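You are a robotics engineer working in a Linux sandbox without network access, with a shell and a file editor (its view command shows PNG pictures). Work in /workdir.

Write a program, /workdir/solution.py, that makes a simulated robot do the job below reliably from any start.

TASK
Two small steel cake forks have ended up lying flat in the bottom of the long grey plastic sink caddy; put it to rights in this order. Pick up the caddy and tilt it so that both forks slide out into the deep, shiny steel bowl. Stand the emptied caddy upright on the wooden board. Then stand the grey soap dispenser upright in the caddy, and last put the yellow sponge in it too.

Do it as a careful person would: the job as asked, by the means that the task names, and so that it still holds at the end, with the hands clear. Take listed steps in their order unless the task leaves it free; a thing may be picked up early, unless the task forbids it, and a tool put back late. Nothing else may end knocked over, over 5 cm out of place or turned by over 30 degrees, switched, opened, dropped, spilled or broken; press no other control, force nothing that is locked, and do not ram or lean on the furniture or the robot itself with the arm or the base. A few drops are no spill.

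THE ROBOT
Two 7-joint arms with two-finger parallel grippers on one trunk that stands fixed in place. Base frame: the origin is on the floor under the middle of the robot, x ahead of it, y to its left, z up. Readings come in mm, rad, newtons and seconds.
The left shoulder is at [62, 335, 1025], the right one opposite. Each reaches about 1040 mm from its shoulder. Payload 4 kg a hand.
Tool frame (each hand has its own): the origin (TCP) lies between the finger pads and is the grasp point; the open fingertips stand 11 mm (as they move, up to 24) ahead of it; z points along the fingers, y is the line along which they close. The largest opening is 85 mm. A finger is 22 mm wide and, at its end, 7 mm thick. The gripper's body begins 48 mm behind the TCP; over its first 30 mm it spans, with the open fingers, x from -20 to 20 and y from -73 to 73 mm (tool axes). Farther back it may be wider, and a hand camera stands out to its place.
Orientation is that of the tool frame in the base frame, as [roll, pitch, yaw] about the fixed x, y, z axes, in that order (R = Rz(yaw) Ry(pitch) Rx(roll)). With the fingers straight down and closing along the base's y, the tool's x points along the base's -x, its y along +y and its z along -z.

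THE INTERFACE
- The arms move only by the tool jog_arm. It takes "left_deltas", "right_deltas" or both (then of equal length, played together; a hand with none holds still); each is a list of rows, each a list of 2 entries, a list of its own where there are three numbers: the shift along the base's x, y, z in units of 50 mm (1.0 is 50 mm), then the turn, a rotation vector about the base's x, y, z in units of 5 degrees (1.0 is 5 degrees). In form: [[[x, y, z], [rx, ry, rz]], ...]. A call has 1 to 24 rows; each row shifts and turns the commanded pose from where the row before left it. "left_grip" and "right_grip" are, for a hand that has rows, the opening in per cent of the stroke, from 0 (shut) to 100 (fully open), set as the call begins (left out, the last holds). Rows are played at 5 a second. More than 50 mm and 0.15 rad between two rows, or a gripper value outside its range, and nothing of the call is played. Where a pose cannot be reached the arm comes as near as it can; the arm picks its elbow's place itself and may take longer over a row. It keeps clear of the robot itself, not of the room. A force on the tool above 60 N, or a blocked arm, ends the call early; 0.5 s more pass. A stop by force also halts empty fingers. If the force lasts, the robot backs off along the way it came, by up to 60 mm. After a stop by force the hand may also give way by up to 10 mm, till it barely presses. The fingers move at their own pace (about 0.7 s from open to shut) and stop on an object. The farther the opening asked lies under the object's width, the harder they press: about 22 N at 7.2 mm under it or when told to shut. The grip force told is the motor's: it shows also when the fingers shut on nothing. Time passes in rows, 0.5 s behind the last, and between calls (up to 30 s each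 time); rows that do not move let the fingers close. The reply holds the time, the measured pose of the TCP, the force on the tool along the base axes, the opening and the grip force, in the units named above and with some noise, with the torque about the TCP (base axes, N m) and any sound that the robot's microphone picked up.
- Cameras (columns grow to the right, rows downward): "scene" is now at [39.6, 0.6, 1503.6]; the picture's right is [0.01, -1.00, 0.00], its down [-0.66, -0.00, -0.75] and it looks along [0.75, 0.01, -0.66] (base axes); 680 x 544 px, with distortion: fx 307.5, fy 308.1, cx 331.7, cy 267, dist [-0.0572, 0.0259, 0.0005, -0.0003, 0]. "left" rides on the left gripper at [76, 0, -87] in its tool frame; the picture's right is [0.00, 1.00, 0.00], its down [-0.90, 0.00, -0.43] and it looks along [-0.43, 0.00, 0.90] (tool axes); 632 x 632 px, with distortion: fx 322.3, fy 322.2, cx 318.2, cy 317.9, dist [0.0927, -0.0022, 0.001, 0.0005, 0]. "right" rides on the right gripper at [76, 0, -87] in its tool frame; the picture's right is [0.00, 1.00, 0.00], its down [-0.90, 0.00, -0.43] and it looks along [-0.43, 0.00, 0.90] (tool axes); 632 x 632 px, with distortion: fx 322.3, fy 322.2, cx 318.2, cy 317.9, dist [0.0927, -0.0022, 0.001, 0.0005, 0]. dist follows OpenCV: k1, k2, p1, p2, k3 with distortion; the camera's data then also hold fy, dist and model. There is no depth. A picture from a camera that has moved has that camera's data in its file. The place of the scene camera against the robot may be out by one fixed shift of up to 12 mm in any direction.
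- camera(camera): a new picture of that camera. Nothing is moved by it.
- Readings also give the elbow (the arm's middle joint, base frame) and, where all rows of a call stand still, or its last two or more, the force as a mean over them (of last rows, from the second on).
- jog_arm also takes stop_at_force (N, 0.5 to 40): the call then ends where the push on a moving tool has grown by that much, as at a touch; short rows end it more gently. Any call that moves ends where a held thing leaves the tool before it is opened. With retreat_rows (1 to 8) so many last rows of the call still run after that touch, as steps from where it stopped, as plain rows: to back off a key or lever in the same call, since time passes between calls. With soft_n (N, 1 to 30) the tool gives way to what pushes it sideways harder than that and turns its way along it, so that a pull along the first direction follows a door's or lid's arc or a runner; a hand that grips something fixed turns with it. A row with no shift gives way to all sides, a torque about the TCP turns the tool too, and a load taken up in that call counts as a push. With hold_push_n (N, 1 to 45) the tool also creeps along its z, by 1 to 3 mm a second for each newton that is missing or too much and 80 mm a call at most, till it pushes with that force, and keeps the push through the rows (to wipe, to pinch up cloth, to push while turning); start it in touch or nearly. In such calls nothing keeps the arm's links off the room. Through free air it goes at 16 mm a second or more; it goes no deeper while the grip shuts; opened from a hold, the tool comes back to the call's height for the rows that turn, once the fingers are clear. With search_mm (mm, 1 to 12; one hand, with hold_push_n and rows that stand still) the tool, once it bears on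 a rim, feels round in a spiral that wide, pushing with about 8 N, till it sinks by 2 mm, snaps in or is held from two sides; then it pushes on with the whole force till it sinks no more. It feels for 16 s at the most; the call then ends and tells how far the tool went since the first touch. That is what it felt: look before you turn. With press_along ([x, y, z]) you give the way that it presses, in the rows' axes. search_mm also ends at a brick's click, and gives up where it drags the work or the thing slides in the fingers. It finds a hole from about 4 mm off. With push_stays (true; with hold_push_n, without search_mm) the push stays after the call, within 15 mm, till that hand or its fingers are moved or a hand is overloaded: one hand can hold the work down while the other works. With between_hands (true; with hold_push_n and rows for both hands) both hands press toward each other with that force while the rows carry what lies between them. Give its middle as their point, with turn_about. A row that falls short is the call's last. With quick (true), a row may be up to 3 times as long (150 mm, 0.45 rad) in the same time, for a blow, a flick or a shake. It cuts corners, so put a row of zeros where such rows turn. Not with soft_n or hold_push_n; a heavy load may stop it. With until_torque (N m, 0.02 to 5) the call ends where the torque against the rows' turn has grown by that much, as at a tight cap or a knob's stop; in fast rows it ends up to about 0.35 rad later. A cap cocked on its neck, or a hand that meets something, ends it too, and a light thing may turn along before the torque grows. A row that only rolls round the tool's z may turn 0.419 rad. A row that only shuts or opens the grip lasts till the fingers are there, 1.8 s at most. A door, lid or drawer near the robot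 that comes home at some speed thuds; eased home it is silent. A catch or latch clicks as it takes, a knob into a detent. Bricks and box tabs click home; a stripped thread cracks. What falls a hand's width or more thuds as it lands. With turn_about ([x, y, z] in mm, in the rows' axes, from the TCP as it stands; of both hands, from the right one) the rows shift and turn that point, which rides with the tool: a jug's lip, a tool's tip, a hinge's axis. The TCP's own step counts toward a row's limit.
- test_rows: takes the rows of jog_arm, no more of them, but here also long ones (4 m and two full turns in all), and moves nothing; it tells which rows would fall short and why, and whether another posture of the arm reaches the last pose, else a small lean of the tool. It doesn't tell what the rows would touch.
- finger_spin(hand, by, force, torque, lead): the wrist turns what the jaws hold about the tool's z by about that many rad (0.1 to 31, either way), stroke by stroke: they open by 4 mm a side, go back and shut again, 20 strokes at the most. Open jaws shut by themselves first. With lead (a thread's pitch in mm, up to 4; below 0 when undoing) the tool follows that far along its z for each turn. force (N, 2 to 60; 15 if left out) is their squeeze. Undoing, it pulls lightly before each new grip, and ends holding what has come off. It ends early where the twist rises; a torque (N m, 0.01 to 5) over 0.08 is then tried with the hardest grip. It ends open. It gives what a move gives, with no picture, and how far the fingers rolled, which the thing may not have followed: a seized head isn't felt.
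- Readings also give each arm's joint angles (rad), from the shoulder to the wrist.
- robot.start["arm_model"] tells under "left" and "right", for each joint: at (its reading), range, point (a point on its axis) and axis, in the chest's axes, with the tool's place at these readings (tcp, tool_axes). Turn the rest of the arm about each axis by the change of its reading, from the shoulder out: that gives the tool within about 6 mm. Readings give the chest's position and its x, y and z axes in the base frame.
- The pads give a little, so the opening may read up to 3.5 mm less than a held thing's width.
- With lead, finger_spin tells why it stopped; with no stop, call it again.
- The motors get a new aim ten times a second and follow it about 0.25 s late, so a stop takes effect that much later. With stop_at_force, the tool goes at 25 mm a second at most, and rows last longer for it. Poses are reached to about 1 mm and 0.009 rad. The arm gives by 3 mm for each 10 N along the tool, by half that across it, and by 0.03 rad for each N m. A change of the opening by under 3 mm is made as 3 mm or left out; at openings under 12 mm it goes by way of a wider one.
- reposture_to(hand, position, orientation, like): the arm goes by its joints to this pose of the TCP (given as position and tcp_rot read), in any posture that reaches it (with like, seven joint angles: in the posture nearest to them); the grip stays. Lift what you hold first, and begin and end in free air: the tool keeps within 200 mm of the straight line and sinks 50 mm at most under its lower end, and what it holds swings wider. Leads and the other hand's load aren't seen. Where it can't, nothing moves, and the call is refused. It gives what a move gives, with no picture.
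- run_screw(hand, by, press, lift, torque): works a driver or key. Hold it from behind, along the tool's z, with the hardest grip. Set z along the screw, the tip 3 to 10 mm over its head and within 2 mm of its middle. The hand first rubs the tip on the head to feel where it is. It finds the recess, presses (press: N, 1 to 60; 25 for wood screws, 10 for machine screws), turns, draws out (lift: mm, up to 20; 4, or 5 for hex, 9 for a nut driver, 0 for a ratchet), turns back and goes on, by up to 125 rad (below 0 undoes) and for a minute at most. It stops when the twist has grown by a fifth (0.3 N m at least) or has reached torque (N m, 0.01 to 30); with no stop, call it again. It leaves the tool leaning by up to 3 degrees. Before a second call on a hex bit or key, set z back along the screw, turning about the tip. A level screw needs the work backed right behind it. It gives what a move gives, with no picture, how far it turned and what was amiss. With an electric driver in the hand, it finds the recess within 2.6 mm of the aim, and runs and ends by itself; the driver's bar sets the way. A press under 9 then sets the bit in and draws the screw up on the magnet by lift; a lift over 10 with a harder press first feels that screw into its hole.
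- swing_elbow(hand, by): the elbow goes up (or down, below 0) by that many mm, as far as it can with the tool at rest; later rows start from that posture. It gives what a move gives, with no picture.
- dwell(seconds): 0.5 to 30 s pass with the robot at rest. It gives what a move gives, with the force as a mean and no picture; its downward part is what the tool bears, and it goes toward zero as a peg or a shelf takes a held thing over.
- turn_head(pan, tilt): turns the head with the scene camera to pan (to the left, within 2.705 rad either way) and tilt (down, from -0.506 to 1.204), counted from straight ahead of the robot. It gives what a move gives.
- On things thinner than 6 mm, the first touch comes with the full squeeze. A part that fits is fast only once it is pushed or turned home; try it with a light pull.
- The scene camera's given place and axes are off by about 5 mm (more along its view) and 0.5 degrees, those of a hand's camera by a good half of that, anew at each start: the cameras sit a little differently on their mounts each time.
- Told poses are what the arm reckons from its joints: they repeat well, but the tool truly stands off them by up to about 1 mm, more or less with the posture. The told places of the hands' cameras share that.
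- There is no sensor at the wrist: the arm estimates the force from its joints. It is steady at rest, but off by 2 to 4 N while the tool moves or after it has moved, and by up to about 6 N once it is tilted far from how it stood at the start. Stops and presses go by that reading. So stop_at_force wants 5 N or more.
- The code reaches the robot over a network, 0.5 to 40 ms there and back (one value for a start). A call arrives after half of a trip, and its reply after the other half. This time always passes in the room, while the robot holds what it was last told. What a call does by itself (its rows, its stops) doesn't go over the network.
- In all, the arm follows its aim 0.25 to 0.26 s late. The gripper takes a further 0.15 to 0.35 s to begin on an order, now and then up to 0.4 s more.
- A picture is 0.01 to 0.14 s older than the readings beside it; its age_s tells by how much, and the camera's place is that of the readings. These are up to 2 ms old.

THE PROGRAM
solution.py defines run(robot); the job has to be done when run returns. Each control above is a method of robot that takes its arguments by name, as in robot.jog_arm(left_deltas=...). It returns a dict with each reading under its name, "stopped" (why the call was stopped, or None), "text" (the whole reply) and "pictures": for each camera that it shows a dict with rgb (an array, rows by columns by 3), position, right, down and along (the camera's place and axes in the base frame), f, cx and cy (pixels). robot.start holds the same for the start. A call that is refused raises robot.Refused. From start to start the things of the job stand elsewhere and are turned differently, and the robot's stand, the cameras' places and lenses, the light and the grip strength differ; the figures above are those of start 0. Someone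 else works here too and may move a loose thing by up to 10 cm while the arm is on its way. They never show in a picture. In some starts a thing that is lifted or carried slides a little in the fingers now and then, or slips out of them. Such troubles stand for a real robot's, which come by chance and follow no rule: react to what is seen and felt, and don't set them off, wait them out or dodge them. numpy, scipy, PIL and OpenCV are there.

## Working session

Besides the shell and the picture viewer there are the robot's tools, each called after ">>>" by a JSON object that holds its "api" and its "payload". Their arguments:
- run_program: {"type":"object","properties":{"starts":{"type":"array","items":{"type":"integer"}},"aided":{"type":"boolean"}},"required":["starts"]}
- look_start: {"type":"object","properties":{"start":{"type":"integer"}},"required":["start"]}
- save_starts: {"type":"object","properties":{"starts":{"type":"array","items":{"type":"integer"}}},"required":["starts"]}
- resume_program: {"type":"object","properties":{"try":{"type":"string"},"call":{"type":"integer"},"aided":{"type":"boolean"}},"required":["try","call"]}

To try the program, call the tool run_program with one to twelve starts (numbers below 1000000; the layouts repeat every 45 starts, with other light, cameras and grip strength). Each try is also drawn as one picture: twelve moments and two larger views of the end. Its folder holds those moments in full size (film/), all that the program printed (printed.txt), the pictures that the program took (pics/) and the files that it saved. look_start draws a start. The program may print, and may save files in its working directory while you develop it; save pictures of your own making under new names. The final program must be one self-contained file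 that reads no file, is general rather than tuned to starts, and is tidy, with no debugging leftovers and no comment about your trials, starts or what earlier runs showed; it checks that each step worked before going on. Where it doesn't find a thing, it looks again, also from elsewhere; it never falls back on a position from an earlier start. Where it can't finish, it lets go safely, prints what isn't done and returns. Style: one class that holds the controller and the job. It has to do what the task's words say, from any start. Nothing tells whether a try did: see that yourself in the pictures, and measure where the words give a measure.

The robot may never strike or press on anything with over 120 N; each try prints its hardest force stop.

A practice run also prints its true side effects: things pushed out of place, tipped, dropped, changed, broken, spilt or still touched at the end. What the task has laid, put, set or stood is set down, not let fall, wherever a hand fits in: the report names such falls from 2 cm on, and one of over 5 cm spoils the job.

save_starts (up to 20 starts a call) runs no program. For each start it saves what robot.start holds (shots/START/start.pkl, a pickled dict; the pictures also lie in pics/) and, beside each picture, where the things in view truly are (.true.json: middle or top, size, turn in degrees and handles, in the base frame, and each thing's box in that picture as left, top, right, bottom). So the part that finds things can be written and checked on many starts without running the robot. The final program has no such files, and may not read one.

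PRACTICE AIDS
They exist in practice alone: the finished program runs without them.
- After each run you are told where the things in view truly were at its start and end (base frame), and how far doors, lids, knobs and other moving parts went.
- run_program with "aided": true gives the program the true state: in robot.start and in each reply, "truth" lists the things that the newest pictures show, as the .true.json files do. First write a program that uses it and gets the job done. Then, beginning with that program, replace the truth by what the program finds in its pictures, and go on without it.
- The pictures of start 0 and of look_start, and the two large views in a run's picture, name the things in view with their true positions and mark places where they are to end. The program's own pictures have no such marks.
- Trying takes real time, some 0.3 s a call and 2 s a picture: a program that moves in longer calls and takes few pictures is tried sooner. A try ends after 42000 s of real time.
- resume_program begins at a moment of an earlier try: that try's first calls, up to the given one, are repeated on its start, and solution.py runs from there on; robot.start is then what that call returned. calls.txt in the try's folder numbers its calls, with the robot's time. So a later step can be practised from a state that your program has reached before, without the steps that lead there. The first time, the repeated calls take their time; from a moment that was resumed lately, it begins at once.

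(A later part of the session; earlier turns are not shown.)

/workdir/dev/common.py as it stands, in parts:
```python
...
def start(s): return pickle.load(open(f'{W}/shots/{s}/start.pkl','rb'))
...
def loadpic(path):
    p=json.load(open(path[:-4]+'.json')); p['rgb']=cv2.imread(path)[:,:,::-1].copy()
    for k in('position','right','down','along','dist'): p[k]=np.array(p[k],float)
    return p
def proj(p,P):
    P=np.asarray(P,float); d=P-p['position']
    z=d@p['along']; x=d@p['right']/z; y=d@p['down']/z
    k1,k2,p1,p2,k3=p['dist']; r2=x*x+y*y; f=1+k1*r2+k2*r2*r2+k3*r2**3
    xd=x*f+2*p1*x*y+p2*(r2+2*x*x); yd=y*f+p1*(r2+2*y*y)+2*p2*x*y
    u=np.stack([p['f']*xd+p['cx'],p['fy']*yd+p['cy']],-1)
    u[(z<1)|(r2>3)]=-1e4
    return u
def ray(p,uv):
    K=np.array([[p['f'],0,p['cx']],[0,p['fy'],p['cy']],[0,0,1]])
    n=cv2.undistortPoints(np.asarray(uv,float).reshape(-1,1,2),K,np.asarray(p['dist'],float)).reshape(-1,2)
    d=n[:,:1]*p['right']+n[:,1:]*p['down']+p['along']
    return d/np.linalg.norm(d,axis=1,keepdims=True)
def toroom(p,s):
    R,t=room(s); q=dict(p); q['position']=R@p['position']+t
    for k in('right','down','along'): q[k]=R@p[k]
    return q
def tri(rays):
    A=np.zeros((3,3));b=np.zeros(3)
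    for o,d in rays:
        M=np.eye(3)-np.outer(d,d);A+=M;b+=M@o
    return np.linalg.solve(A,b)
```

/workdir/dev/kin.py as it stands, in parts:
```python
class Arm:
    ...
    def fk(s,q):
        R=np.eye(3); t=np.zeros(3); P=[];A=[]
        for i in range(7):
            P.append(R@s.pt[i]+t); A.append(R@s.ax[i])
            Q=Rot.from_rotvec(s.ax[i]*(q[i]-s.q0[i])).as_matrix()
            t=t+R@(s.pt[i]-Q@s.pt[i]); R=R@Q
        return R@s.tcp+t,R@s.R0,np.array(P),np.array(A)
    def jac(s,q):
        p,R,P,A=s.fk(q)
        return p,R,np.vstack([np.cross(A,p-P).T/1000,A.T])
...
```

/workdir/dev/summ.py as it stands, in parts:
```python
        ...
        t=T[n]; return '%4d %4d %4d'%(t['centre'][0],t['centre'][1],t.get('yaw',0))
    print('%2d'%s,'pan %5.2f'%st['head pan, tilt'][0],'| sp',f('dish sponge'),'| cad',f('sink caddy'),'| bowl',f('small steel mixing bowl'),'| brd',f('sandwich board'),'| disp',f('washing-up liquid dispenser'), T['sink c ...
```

View /workdir/pics/z.png

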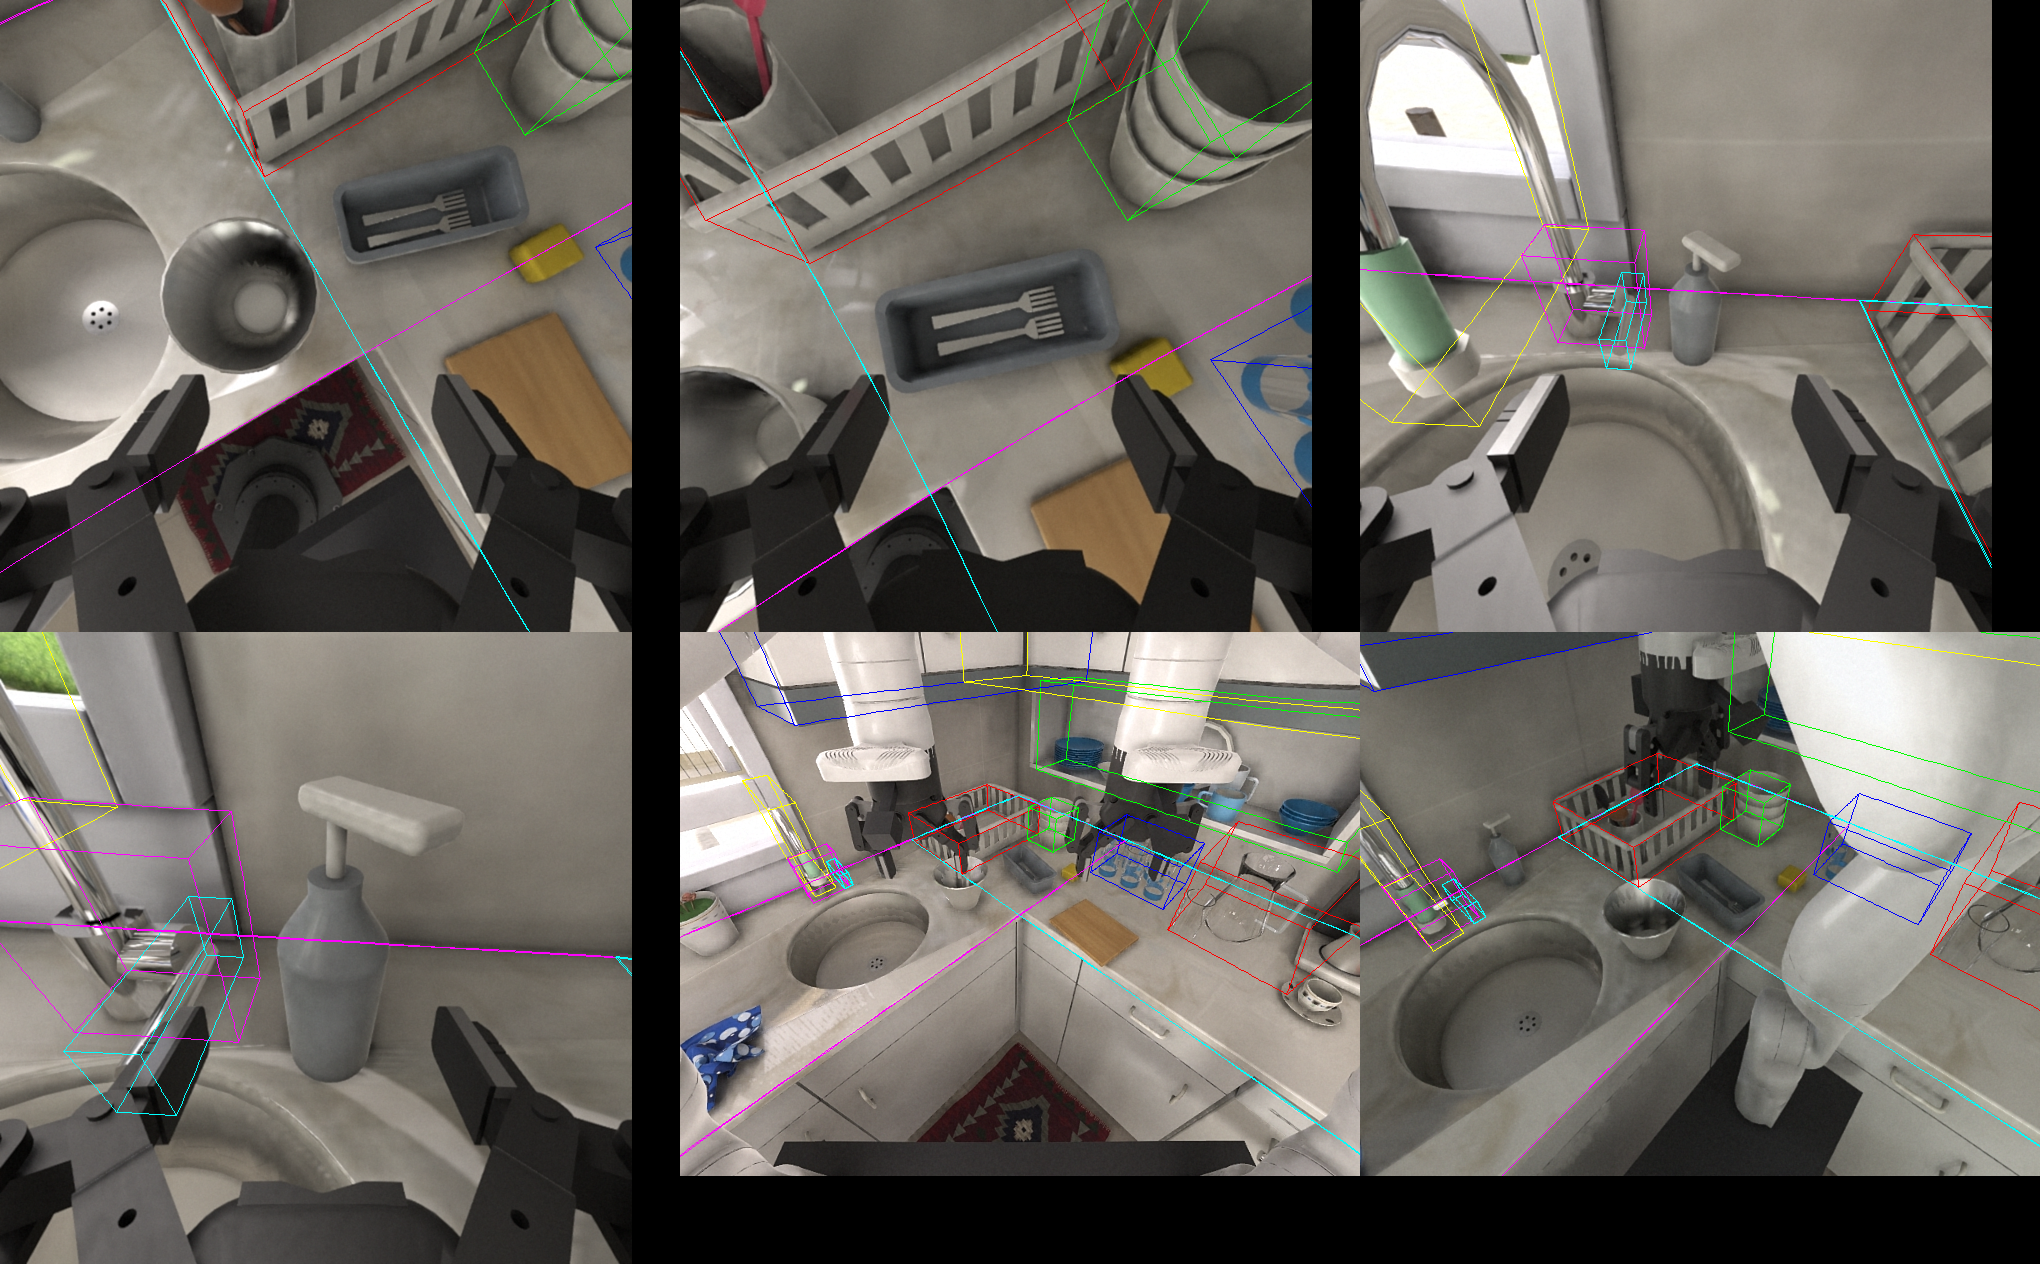

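```bash
cd /workdir/dev && cat > fitik.py <<'E'
from common import *
from scipy.spatial.transform import Rotation as Rot
exec(open('kin.py').read())
L=pickle.load(open(W+'/runs/005_start4/log.pkl','rb'))
st=start(4); a=Arm(st,'right')
Q=[st['right_joint angles']]+[r['right_joint angles'] for n,k,r in L if n=='jog_arm']
Pm=[st['right_position']]+[r['right_position'] for n,k,r in L if n=='jog_arm']
Q=np.array(Q)
print('fk err',np.abs(np.array([a.fk(q)[0] for q in Q])-Pm).max(0))
for q0,q1 in list(zip(Q[:-1],Q[1:]))[::2]:
    qm=(q0+q1)/2; J=a.jac(qm)[2]; n=np.linalg.svd(J)[2][-1]
    if n[0]<0:n=-n
    print(q1.round(2),'null %.3f'%(n@(q1-q0)),'|dq| %.2f'%np.linalg.norm(q1-q0),n.round(2))
D=W+'/runs/005_start4/pics/'
def T(*obs):
    rs=[]
    for f,uv in obs:
        p=toroom(loadpic(D+f),4) if isinstance(f,str) else toroom(start(f)['pictures']['scene'],f)
        rs.append((p['position'],ray(p,[uv])[0]))
    P=tri(rs); return P.round(), [round(float(np.linalg.norm(np.cross(P-o,d))),1) for o,d in rs]
print('rack top corner',T(('043_right.png',(445,780-632)),('022_right.png',(240,105)),(0,(244,212))))
print('rack bottom corner',T(('043_right.png',(422,836-632)),('022_right.png',(260,165)),('026_right.png',(118,252))))
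print('rack rear top corner',T(('048_right.png',(1190-632,876-632)),('000_scene.png',(235,163))))
print('lever end',T(('048_right.png',(891-632,981-632)),('000_scene.png',(165,231))))
print('lever root',T(('048_right.png',(901-632,933-632)),('053_right.png',(1472-1264,950-632))))
print('sleeve end',T(('048_right.png',(708-632,1003-632)),('000_scene.png',(131,235))))
print('spout top',T(('048_right.png',(690-632,665-632)),('003_scene.png' if 0 else 0,(97,178))))
print('counter corner',T(('043_right.png',(432,1129-632)),('022_right.png',(372,347)),('000_scene.png',(353,271))))
E
python3 fitik.py
```

```text
fk err [0.52338346 0.92338489 0.88688845]
[ 1.24 -0.2   0.97  1.23  0.18  2.02  2.72] null -0.005 |dq| 0.18 [ 0.79 -0.24  0.28  0.    0.26  0.07 -0.4 ]
[ 1.11 -0.16  1.    1.25  0.14  1.97  2.41] null -0.007 |dq| 0.17 [ 0.8  -0.21  0.39  0.01  0.23  0.04 -0.33]
[ 0.99 -0.11  1.02  1.28  0.1   1.92  2.08] null -0.010 |dq| 0.18 [ 0.8  -0.16  0.5   0.01  0.18  0.02 -0.24]
[ 0.88 -0.06  1.06  1.29  0.05  1.88  1.76] null -0.011 |dq| 0.18 [ 0.77 -0.1   0.6   0.01  0.12  0.01 -0.14]
[ 0.83 -0.05  1.02  1.29  0.04  1.88  1.32] null -0.013 |dq| 0.22 [ 0.76 -0.08  0.64  0.01  0.09  0.   -0.09]
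[ 0.78 -0.05  0.97  1.3   0.05  1.87  0.86] null -0.011 |dq| 0.23 [ 0.75 -0.07  0.64  0.01  0.08  0.   -0.09]
[ 0.74 -0.04  0.93  1.29  0.04  1.87  0.42] null -0.013 |dq| 0.22 [ 0.75 -0.06  0.65  0.01  0.07  0.   -0.08]
[ 0.82 -0.15  0.85  1.39  0.16  1.7  -0.08] null 0.106 |dq| 0.40 [ 0.77 -0.1   0.59  0.01  0.13  0.01 -0.15]
[ 0.71 -0.26  0.56  1.63  0.41  1.37 -0.6 ] null -0.012 |dq| 0.39 [ 0.78 -0.15  0.46  0.01  0.27  0.1  -0.28]
[ 0.68 -0.23  0.78  1.72  0.4   1.11 -0.49] null 0.011 |dq| 0.41 [ 0.75 -0.15  0.46  0.01  0.31  0.12 -0.3 ]
[ 0.57  0.12  1.32  1.69 -0.27  0.92  0.3 ] null 0.041 |dq| 0.63 [ 0.68  0.02  0.73  0.01 -0.05  0.    0.06]
[ 0.23  0.27  1.03  1.93 -0.69  0.54  0.69] null -0.013 |dq| 0.34 [ 0.42  0.17  0.64  0.01 -0.45  0.16  0.4 ]
[-0.41  0.24  0.47  2.22 -1.77  0.51  2.1 ] null -0.014 |dq| 0.66 [ 0.62  0.05  0.75  0.02 -0.03  0.2  -0.  ]
[-0.05  0.34  0.84  1.78 -0.65  0.82  0.89] null 0.075 |dq| 0.68 [ 0.52  0.11  0.71  0.02 -0.33  0.19  0.28]
[ 0.46 -0.04  1.01  1.75  0.01  0.89  0.04] null 0.100 |dq| 0.74 [ 0.65  0.04  0.74  0.01 -0.12  0.02  0.13]
[ 0.59 -0.05  0.83  1.82 -0.04  0.83  0.16] null -0.022 |dq| 0.16 [ 0.73 -0.07  0.66  0.01  0.14 -0.   -0.11]
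[ 0.66 -0.02  0.73  1.95 -0.13  0.46  0.19] null -0.017 |dq| 0.41 [ 0.71 -0.03  0.7   0.01  0.06 -0.   -0.04]
[-0.18  0.26 -0.44  2.09 -0.44 -0.45  0.45] null -0.639 |dq| 1.20 [ 0.51 -0.02  0.58  0.02  0.42  0.06 -0.47]
[-0.15  0.7  -0.42  1.9  -0.22 -0.74  0.4 ] null 0.013 |dq| 0.29 [ 0.43 -0.13  0.64  0.02  0.28  0.1  -0.55]
rack top corner (array([ 734., -446., 1021.]), [29.0, 35.0, 63.1])
rack bottom corner (array([ 719., -482.,  923.]), [3.6, 4.0, 1.1])
rack rear top corner (array([1039., -508.,  983.]), [2.9, 2.9])
lever end (array([ 856., -176.,  968.]), [2.2, 2.2])
lever root (array([ 941., -166.,  956.]), [1.0, 1.0])
sleeve end (array([ 768.,  -95., 1051.]), [0.6, 0.6])
spout top (array([ 880., -100., 1193.]), [5.1, 5.1])
counter corner (array([ 449., -494.,  894.]), [1.6, 5.9, 4.8])
```

```bash
mkdir -p /workdir/src && cd /workdir && cat > src/00_head.py <<'E'
"""Empty the sink caddy into the steel bowl, stand it on the board and stock it.

Lengths are in mm. A pose is a 4x4 matrix in the base frame; a thing's own frame
has its origin in the middle of its foot, x along its length and z up.
"""
import itertools

import cv2
import numpy as np
from scipy import ndimage, optimize
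from scipy.spatial.transform import Rotation

HANDS = ("left", "right")
COUNTER = 900.0
STROKE = 85.0

# Sizes of the things: length, width, height.
CADDY = (204.0, 90.0, 55.0)
CADDY_WALL = 6.0
BOARD = (190.0, 145.0, 12.0)
SPONGE = (52.0, 46.0, 30.0)
BOWL_RADIUS, BOWL_HEIGHT = 73.0, 111.0
BOTTLE_PROFILE = ((0.0, 28.0), (80.0, 28.0), (114.0, 12.0), (125.0, 12.0))  # height, radius

# What each thing fills, as upright blocks: x0, x1, y0, y1, z0, z1, corner radius.
SOLIDS = {
    "caddy": ((-102, 102, 36, 45, 0, 55, 0), (-102, 102, -45, -36, 0, 55, 0),
              (93, 102, -45, 45, 0, 55, 0), (-102, -93, -45, 45, 0, 55, 0),
              (-95, 95, -38, 38, 0, 9, 0)),
    "bowl": ((-60, 60, -60, 60, 0, 55, 60), (-75, 75, -75, 75, 55, 111, 75)),
    "board": ((-95, 95, -73, 73, 0, 12, 0),),
    "sponge": ((-26, 26, -23, 23, 0, 30, 0),),
    "dispenser": ((-28, 28, -28, 28, 0, 92, 28), (-19, 19, -19, 19, 92, 146, 19),
                  (-13, 47, -12, 12, 146, 162, 5)),
}

# The kitchen's fittings, in a frame at the inner corner of the counter's edge with x across
# the sink's run and y along it. Where that frame lies is measured anew from the pictures.
SINK = (268.0, 355.0, 180.0)  # x, y, radius
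FITTINGS = (
    (0, 600, -600, 1200, 0, 900, 0), (-900, 600, -600, 0, 0, 900, 0),  # counter
    (580, 700, -700, 1200, 0, 2500, 0), (-900, 700, -700, -575, 0, 2500, 0),  # walls
    (295, 600, -600, 305, 1375, 2500, 0), (-900, 600, -600, -305, 1375, 2500, 0),  # wall units
    (-560, 360, -600, -410, 1090, 1400, 0),  # shelf
    (272, 600, -385, 10, 900, 1025, 15), (305, 420, -120, -5, 900, 1100, 40),  # rack, spoons
    (140, 272, -440, -308, 900, 1065, 66),  # stacked bowls
    (-275, -20, -490, -305, 900, 1055, 20), (-700, -290, -560, -235, 900, 1140, 30),  # glassware
    (-700, -510, -260, -90, 900, 980, 60),  # cup and saucer
    (478, 528, 352, 404, 900, 1200, 25), (300, 520, 360, 402, 1110, 1215, 20),  # tap
    (298, 345, 362, 408, 1040, 1130, 23),  # spout
    (480, 516, 305, 360, 938, 974, 5), (404, 500, 298, 319, 950, 976, 8),  # lever
    (410, 580, 560, 740, 900, 1150, 80), (20, 240, 590, 830, 900, 960, 30),  # plant, cloth
    (0, 600, 800, 1200, 900, 1000, 0), (90, 330, 880, 1200, 900, 1120, 50),  # hob, pot
)
TRUNK = ((-150, 115, -400, 400, 0, 900, 20), (-130, 110, -110, 110, 900, 1620, 90))


class GiveUp(Exception):
    """A step cannot be finished."""


def pose(position=(0, 0, 0), yaw=0.0, pitch=0.0, roll=0.0):
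    """Poses from positions and angles in degrees; the arguments broadcast."""
    position = np.asarray(position, float)
    angles = np.stack(np.broadcast_arrays(roll, pitch, yaw, position[..., 0])[:3], -1)
    out = np.zeros(angles.shape[:-1] + (4, 4))
    turns = Rotation.from_euler("xyz", angles.reshape(-1, 3), degrees=True).as_matrix()
    out[..., :3, :3] = turns.reshape(angles.shape + (3,))
    out[..., :3, 3] = position
    out[..., 3, 3] = 1
    return out


def tool_pose(position, heading, lean):
    """A hand leaning from the vertical toward a heading; its camera is on the heading's side."""
    return pose(position, heading, -np.asarray(lean, float), 180.0)


def inverse(poses):
    return np.linalg.inv(poses)


def apply(poses, points):
    """Points (k, 3) given in the frames of poses (..., 4, 4), as (..., k, 3)."""
    return np.asarray(points, float) @ poses[..., :3, :3].swapaxes(-1, -2) + poses[..., None, :3, 3]


def shifted(poses, shift):
    out = np.array(poses)
    out[..., :3, 3] += shift
    return out


def yaw_of(poses):
    return np.degrees(np.arctan2(poses[..., 1, 0], poses[..., 0, 0]))


def tilt_of(poses):
    return np.degrees(np.arccos(np.clip(poses[..., 2, 2], -1, 1)))


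def turn_between(a, b):
    """Rotation vectors, about the base's axes, that take the poses a to the poses b."""
    turn = b[..., :3, :3] @ a[..., :3, :3].swapaxes(-1, -2)
    return Rotation.from_matrix(turn.reshape(-1, 3, 3)).as_rotvec().reshape(turn.shape[:-1])


def glide(a, b, steps, long_way=False):
    """The poses (..., steps, 4, 4) after a, up to b, shifting and turning evenly."""
    a, b = np.broadcast_arrays(a, b)
    turn = turn_between(a, b)
    angle = np.linalg.norm(turn, axis=-1, keepdims=True) + 1e-9
    turn = turn * np.where(np.asarray(long_way)[..., None], 1 - 2 * np.pi / angle, 1)
    share = np.arange(1, steps + 1)[:, None] / steps
    part = turn[..., None, :] * share
    turns = Rotation.from_rotvec(part.reshape(-1, 3)).as_matrix().reshape(part.shape + (3,))
    out = np.repeat(a[..., None, :, :], steps, -3)
    out[..., :3, :3] = turns @ out[..., :3, :3]
    out[..., :3, 3] += (b - a)[..., None, :3, 3] * share
    return out


def combinations(*choices):
    """All combinations of the choices, as one array for each of them."""
    return np.array(list(itertools.product(*choices)), float).T


def blocks(frame, bounds):
    """Rows of x, y, cosine, sine, half length, half width, corner radius, bottom, top."""
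    bounds = np.array(bounds, float)
    middle = apply(frame, np.c_[bounds[:, 0:2].mean(1), bounds[:, 2:4].mean(1), bounds[:, 4]])
    yaw = np.full(len(bounds), np.radians(yaw_of(frame)))
    return np.c_[middle[:, :2], np.cos(yaw), np.sin(yaw), np.diff(bounds[:, 0:2]) / 2,
                 np.diff(bounds[:, 2:4]) / 2, bounds[:, 6], bounds[:, 4:6] + frame[2, 3]]


def clearance(centres, radii, obstacles):
    """The smallest gap between spheres (n, k, 3) and blocks, for each of the n."""
    gap = np.full(len(centres), 200.0)
    low, high = centres.min(0) - radii[:, None], centres.max(0) + radii[:, None]
    for x, y, cos, sin, long, wide, corner, bottom, top in obstacles:
        reach = np.abs([[cos, sin], [sin, cos]]) @ (long, wide)
        near = ((low < (x + reach[0] + 60, y + reach[1] + 60, top + 60))
                & (high > (x - reach[0] - 60, y - reach[1] - 60, bottom - 60))).all(1)
        if not near.any():
            continue
        dx, dy, z = np.moveaxis(centres[:, near] - (x, y, 0), -1, 0)
        u = np.abs(dx * cos + dy * sin) - long + corner
        v = np.abs(dy * cos - dx * sin) - wide + corner
        flat = np.hypot(u.clip(0), v.clip(0)) + np.maximum(u, v).clip(None, 0) - corner
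        high_by = np.maximum(bottom - z, z - top)
        away = np.hypot(flat.clip(0), high_by.clip(0)) + np.maximum(flat, high_by).clip(None, 0)
        gap = np.minimum(gap, (away - radii[near]).min(1))
    return gap


def fingertip(opening):
    """How far the fingertips stand ahead of the TCP."""
    return np.sqrt(57.1 ** 2 - (opening / 2 - 4.9) ** 2) - 32.0


def hand_spheres(opening):
    """Spheres (x, y, z, radius) in the tool frame that cover the hand and its camera."""
    tip, half = fingertip(opening), opening / 2
    spheres = [(0, 0, -68, 20), (0, 0, -112, 42), (0, 0, -155, 45), (0, 0, -205, 47),
               (0, 0, -255, 48), (0, 0, -308, 52), (86, 0, -104, 29), (62, 0, -178, 24)]
    for side in (-1, 1):
        spheres += [(x, side * (half + 3.5), tip - back, 3.8)
                    for x in (-7.5, 7.5) for back in (3.5, 14, 25)]
        spheres += [(x, side * (half + 7), tip - 36, 7) for x in (-6, 6)]
        spheres += [(0, side * (half + 13), tip - 52, 15), (0, side * 25, -68, 20),
                    (0, side * (46 + opening / 7), -68, 16), (62, side * 30, -178, 22)]
    return np.array(spheres, float)

E
cat > src/10_ctl.py <<'E'

class CaddyJob:
    """Controller of the two arms and the job that they do."""

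    def __init__(self, robot):
        self.robot = robot
        self.state = robot.start
        self.chains = {hand: self.read_chain(hand) for hand in HANDS}
        self.home = {hand: self.joints(hand) for hand in HANDS}
        self.random = np.random.default_rng(0)
        self.room = None
        self.things = {}
        self.held = None  # name, hand and the thing's pose in the tool frame

    # ------------------------------------------------------------------ readings and moves

    def call(self, control, **arguments):
        reply = getattr(self.robot, control)(**arguments)
        if "left_position" in reply:
            self.state = reply
        return reply

    def tool(self, hand):
        roll, pitch, yaw = np.degrees(self.state[hand + "_tcp_rot"])
        return pose(self.state[hand + "_position"], yaw, pitch, roll)

    def joints(self, hand):
        return np.array(self.state[hand + "_joint angles"], float)

    def opening(self, hand):
        return float(np.clip(self.state[hand + "_grip_width"], 0, STROKE))

    @staticmethod
    def rows(start, path, stride, sweep):
        """Rows that follow a path of poses, each at most stride mm and sweep rad long."""
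        path = np.concatenate([start[None], path.reshape(-1, 4, 4)])
        lengths = np.maximum(np.linalg.norm(np.diff(path[:, :3, 3], axis=0), axis=1) / stride,
                             np.linalg.norm(turn_between(path[:-1], path[1:]), axis=1) / sweep)
        fine = np.concatenate([path[:1]] + [glide(a, b, 16) for a, b in zip(path, path[1:])])
        along = np.r_[0, np.cumsum(np.repeat(lengths / 16 + 1e-9, 16))]
        marks = np.linspace(0, along[-1], int(along[-1]) + 2)
        index = np.interp(marks, along, np.arange(len(fine)))
        first = index.astype(int).clip(0, len(fine) - 2)
        share = (index - first)[:, None]
        stops = fine[first]
        stops[:, :3, :3] = Rotation.from_rotvec(
            turn_between(stops, fine[first + 1]) * share).as_matrix() @ stops[:, :3, :3]
        stops[:, :3, 3] += (fine[first + 1] - fine[first])[:, :3, 3] * share
        return np.stack([np.diff(stops[:, :3, 3], axis=0) / 50,
                         np.degrees(turn_between(stops[:-1], stops[1:])) / 5], 1).tolist()

    def follow(self, hand, path, stride=30.0, sweep=0.1, **options):
        """Moves a hand along a path; tells whether it came to the end."""
        rows = self.rows(self.tool(hand), path, stride, sweep)
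        for first in range(0, len(rows), 24):
            reply = self.call("jog_arm", **{hand + "_deltas": rows[first:first + 24]}, **options)
            if reply["stopped"] or "out of reach" in reply["text"]:
                break
        return self.is_at(hand, path.reshape(-1, 4, 4)[-1])

    def is_at(self, hand, goal):
        tool = self.tool(hand)
        return (np.linalg.norm(tool[:3, 3] - goal[:3, 3]) < 5
                and np.linalg.norm(turn_between(tool, goal)) < 0.04)

    def grip(self, hand, opening):
        still = [[[0, 0, 0], [0, 0, 0]]] * 4
        self.call("jog_arm", **{hand + "_deltas": still, hand + "_grip": 100 * opening / STROKE})
        return self.opening(hand)

    # -------------------------------------------------------------------------- kinematics

    def read_chain(self, hand):
        model = self.robot.start["arm_model"][hand]
        chest = pose(self.robot.start["chest position"])
        chest[:3, :3] = np.transpose(self.robot.start["chest axes"])
        tool = pose(model["tcp"])
        tool[:3, :3] = Rotation.from_matrix(np.transpose(model["tool_axes"])).as_matrix()
        axes = np.array(model["axis"]) @ chest[:3, :3].T
        axes /= np.linalg.norm(axes, axis=1, keepdims=True)
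        return {"at": np.array(model["at"]), "range": np.array(model["range"]), "axes": axes,
                "cross": np.cross(np.eye(3), axes[:, None]), "tool": chest @ tool,
                "points": apply(chest, model["point"])}

    def forward(self, hand, q):
        """Tool poses, joint places and joint axes for the postures q (n, 7)."""
        chain = self.chains[hand]
        frame = np.tile(np.eye(4), (len(q), 1, 1))
        step = frame.copy()
        points, axes = [], []
        for angle, point, axis, cross in zip((q - chain["at"]).T[..., None, None],
                                             chain["points"], chain["axes"], chain["cross"]):
            points.append(frame[:, :3, :3] @ point + frame[:, :3, 3])
            axes.append(frame[:, :3, :3] @ axis)
            turn = np.eye(3) + np.sin(angle) * cross + (1 - np.cos(angle)) * (cross @ cross)
            step[:, :3, :3], step[:, :3, 3] = turn, point - turn @ point
            frame = frame @ step
        return frame @ chain["tool"], np.stack(points, 1), np.stack(axes, 1)

    def solve(self, hand, q, goals, rounds):
        """Postures near q that reach the goals, and by how many mm each misses."""
        low, high = self.chains[hand]["range"].T
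        for turn in range(rounds + 1):
            tools, points, axes = self.forward(hand, q)
            error = np.c_[(goals - tools)[:, :3, 3] / 400, turn_between(tools, goals)]
            if turn == rounds:
                return q, 400 * np.linalg.norm(error, axis=1)
            moves = np.concatenate([np.cross(axes, tools[:, None, :3, 3] - points) / 400, axes], 2)
            gram = moves.swapaxes(1, 2) @ moves + 1e-3 * np.eye(6)
            change = (moves @ np.linalg.solve(gram, error[..., None]))[..., 0]
            change *= 0.5 / np.abs(change).max(1, keepdims=True).clip(0.5)
            q = (q + change).clip(low, high)

    def postures(self, hand, goals):
        """Several elbow-up postures for each goal: the goals' indices and the postures."""
        chain = self.chains[hand]
        shoulder = chain["points"][1]
        wrists = apply(goals, [(0, 0, -310)])[:, 0] - shoulder
        within = np.flatnonzero(np.linalg.norm(wrists, axis=1) < 730)
        bearing = np.arctan2(wrists[within, 1], wrists[within, 0]) * chain["axes"][0, 2]
        swivel, flip = combinations((-0.8, 0, 0.8), (-1, 1))
        seeds = np.zeros((len(within), len(flip), 7))
        seeds[..., 0] = bearing[:, None] + swivel
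        seeds[..., 1], seeds[..., 2], seeds[..., 3] = 0.5, swivel * self.handedness(hand), 1.3
        seeds[..., 5] = 0.7 * flip
        index = np.repeat(within, len(flip))
        if not len(index):
            return index, np.zeros((0, 7))
        q = seeds.reshape(-1, 7)
        for _ in range(3):
            tools, _, axes = self.forward(hand, q)
            spin = (turn_between(tools, goals[index]) * axes[:, 6]).sum(1)
            q[:, 6] = (q[:, 6] + spin + np.pi) % (2 * np.pi) - np.pi
            q, miss = self.solve(hand, q, goals[index], 6)
        return index[miss < 1], q[miss < 1]

    def handedness(self, hand):
        chain = self.chains[hand]
        upper_arm = chain["points"][3] - chain["points"][1]
        return -np.sign(chain["axes"][0, 2] * (chain["axes"][2] @ upper_arm))

    def body(self, hand, q, opening):
        """Centres (n, k, 3) and radii of spheres that cover an arm from above its shoulder on."""
        tools, points, _ = self.forward(hand, q)
        shoulder, elbow, wrist = points[:, 1:2], points[:, 3:4], points[:, 5:6]
        upper = shoulder + (elbow - shoulder) * np.linspace(0.45, 1, 5)[:, None]
        fore = elbow + (wrist - elbow) * np.linspace(0.2, 0.8, 4)[:, None]
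        spheres = hand_spheres(opening)
        return (np.concatenate([upper, fore, apply(tools, spheres[:, :3])], 1),
                np.r_[[58.0] * 5, [52.0] * 4, spheres[:, 3]])

E
cat > dev/spheres.py <<'E'
from common import *
src=open(W+'/src/00_head.py').read()+open(W+'/src/10_ctl.py').read(); exec(src)
class R: pass
def draw(j,p):
    im=p['rgb'][:,:,::-1].copy()
    for h in HANDS:
        C,r=j.body(h,j.joints(h)[None],j.opening(h))
        for c,rr in zip(C[0],r):
            d=c-p['position']; n=np.linalg.norm(d)
            if n<rr+5: continue
            a=np.cross(d,[.1,.2,1]);a/=np.linalg.norm(a);b=np.cross(d/n,a);t=np.linspace(0,6.29,24)[:,None]
            u=proj(p,c+rr*n/np.sqrt(n*n-rr*rr)*(np.cos(t)*a+np.sin(t)*b))
            if u.min()>-2000: cv2.polylines(im,[u.astype(np.int32)],True,(0,255,0),1)
    o=np.zeros((632,680,3),np.uint8); o[:im.shape[0],:im.shape[1]]=im; return o
o=[]
for s,c in((0,'scene'),(4,'scene'),(0,'left')):
    R.start=start(s); j=CaddyJob(R); o.append(draw(j,R.start['pictures'][c]))
cv2.imwrite(W+'/pics/z.png',np.hstack(o))
import time
for h in HANDS:
    y=1 if h=='left' else -1
    hd,ln=combinations(range(-180,180,30),(0,30,60,85))
    G=tool_pose((650,250*y,970),hd,ln); t=time.time(); i,q=j.postures(h,G); print(h,len(G),len(set(i)),len(i),time.time()-t)
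    k=np.flatnonzero((hd[i]==0)&(ln[i]==60)); print(q[k].round(2), j.forward(h,q[k])[1][:,3].round())
E
cd dev && python3 spheres.py
```

```text
left 48 34 201 0.01730036735534668
[[-0.31  0.59 -0.76  2.18 -0.71 -0.8   0.74]
 [ 0.29  0.45  0.07  2.2  -0.34 -0.57  0.15]
 [ 0.3   0.45  0.07  2.2  -0.34 -0.57  0.15]
 [ 0.7   0.5   0.62  2.22  0.04 -0.53 -0.35]
 [ 0.84  0.56  0.82  2.22  0.22 -0.54 -0.58]
 [ 0.8   0.54  0.77  2.22  0.17 -0.54 -0.52]] [[ 278.  407. 1376.]
 [ 238.  282. 1403.]
 [ 238.  281. 1403.]
 [ 222.  201. 1391.]
 [ 217.  167. 1379.]
 [ 218.  176. 1383.]]
right 48 34 201 0.016501903533935547
[[-0.31  0.59 -0.76  2.18 -0.71 -0.8   0.74]
 [ 0.29  0.45  0.07  2.2  -0.34 -0.57  0.15]
 [ 0.29  0.45  0.07  2.2  -0.34 -0.57  0.15]
 [ 0.7   0.5   0.62  2.22  0.04 -0.53 -0.35]
 [ 0.84  0.56  0.82  2.22  0.22 -0.54 -0.58]
 [ 0.8   0.54  0.77  2.22  0.17 -0.54 -0.52]] [[ 278. -407. 1376.]
 [ 238. -282. 1403.]
 [ 238. -281. 1403.]
 [ 222. -202. 1391.]
 [ 217. -167. 1379.]
 [ 218. -176. 1383.]]
```

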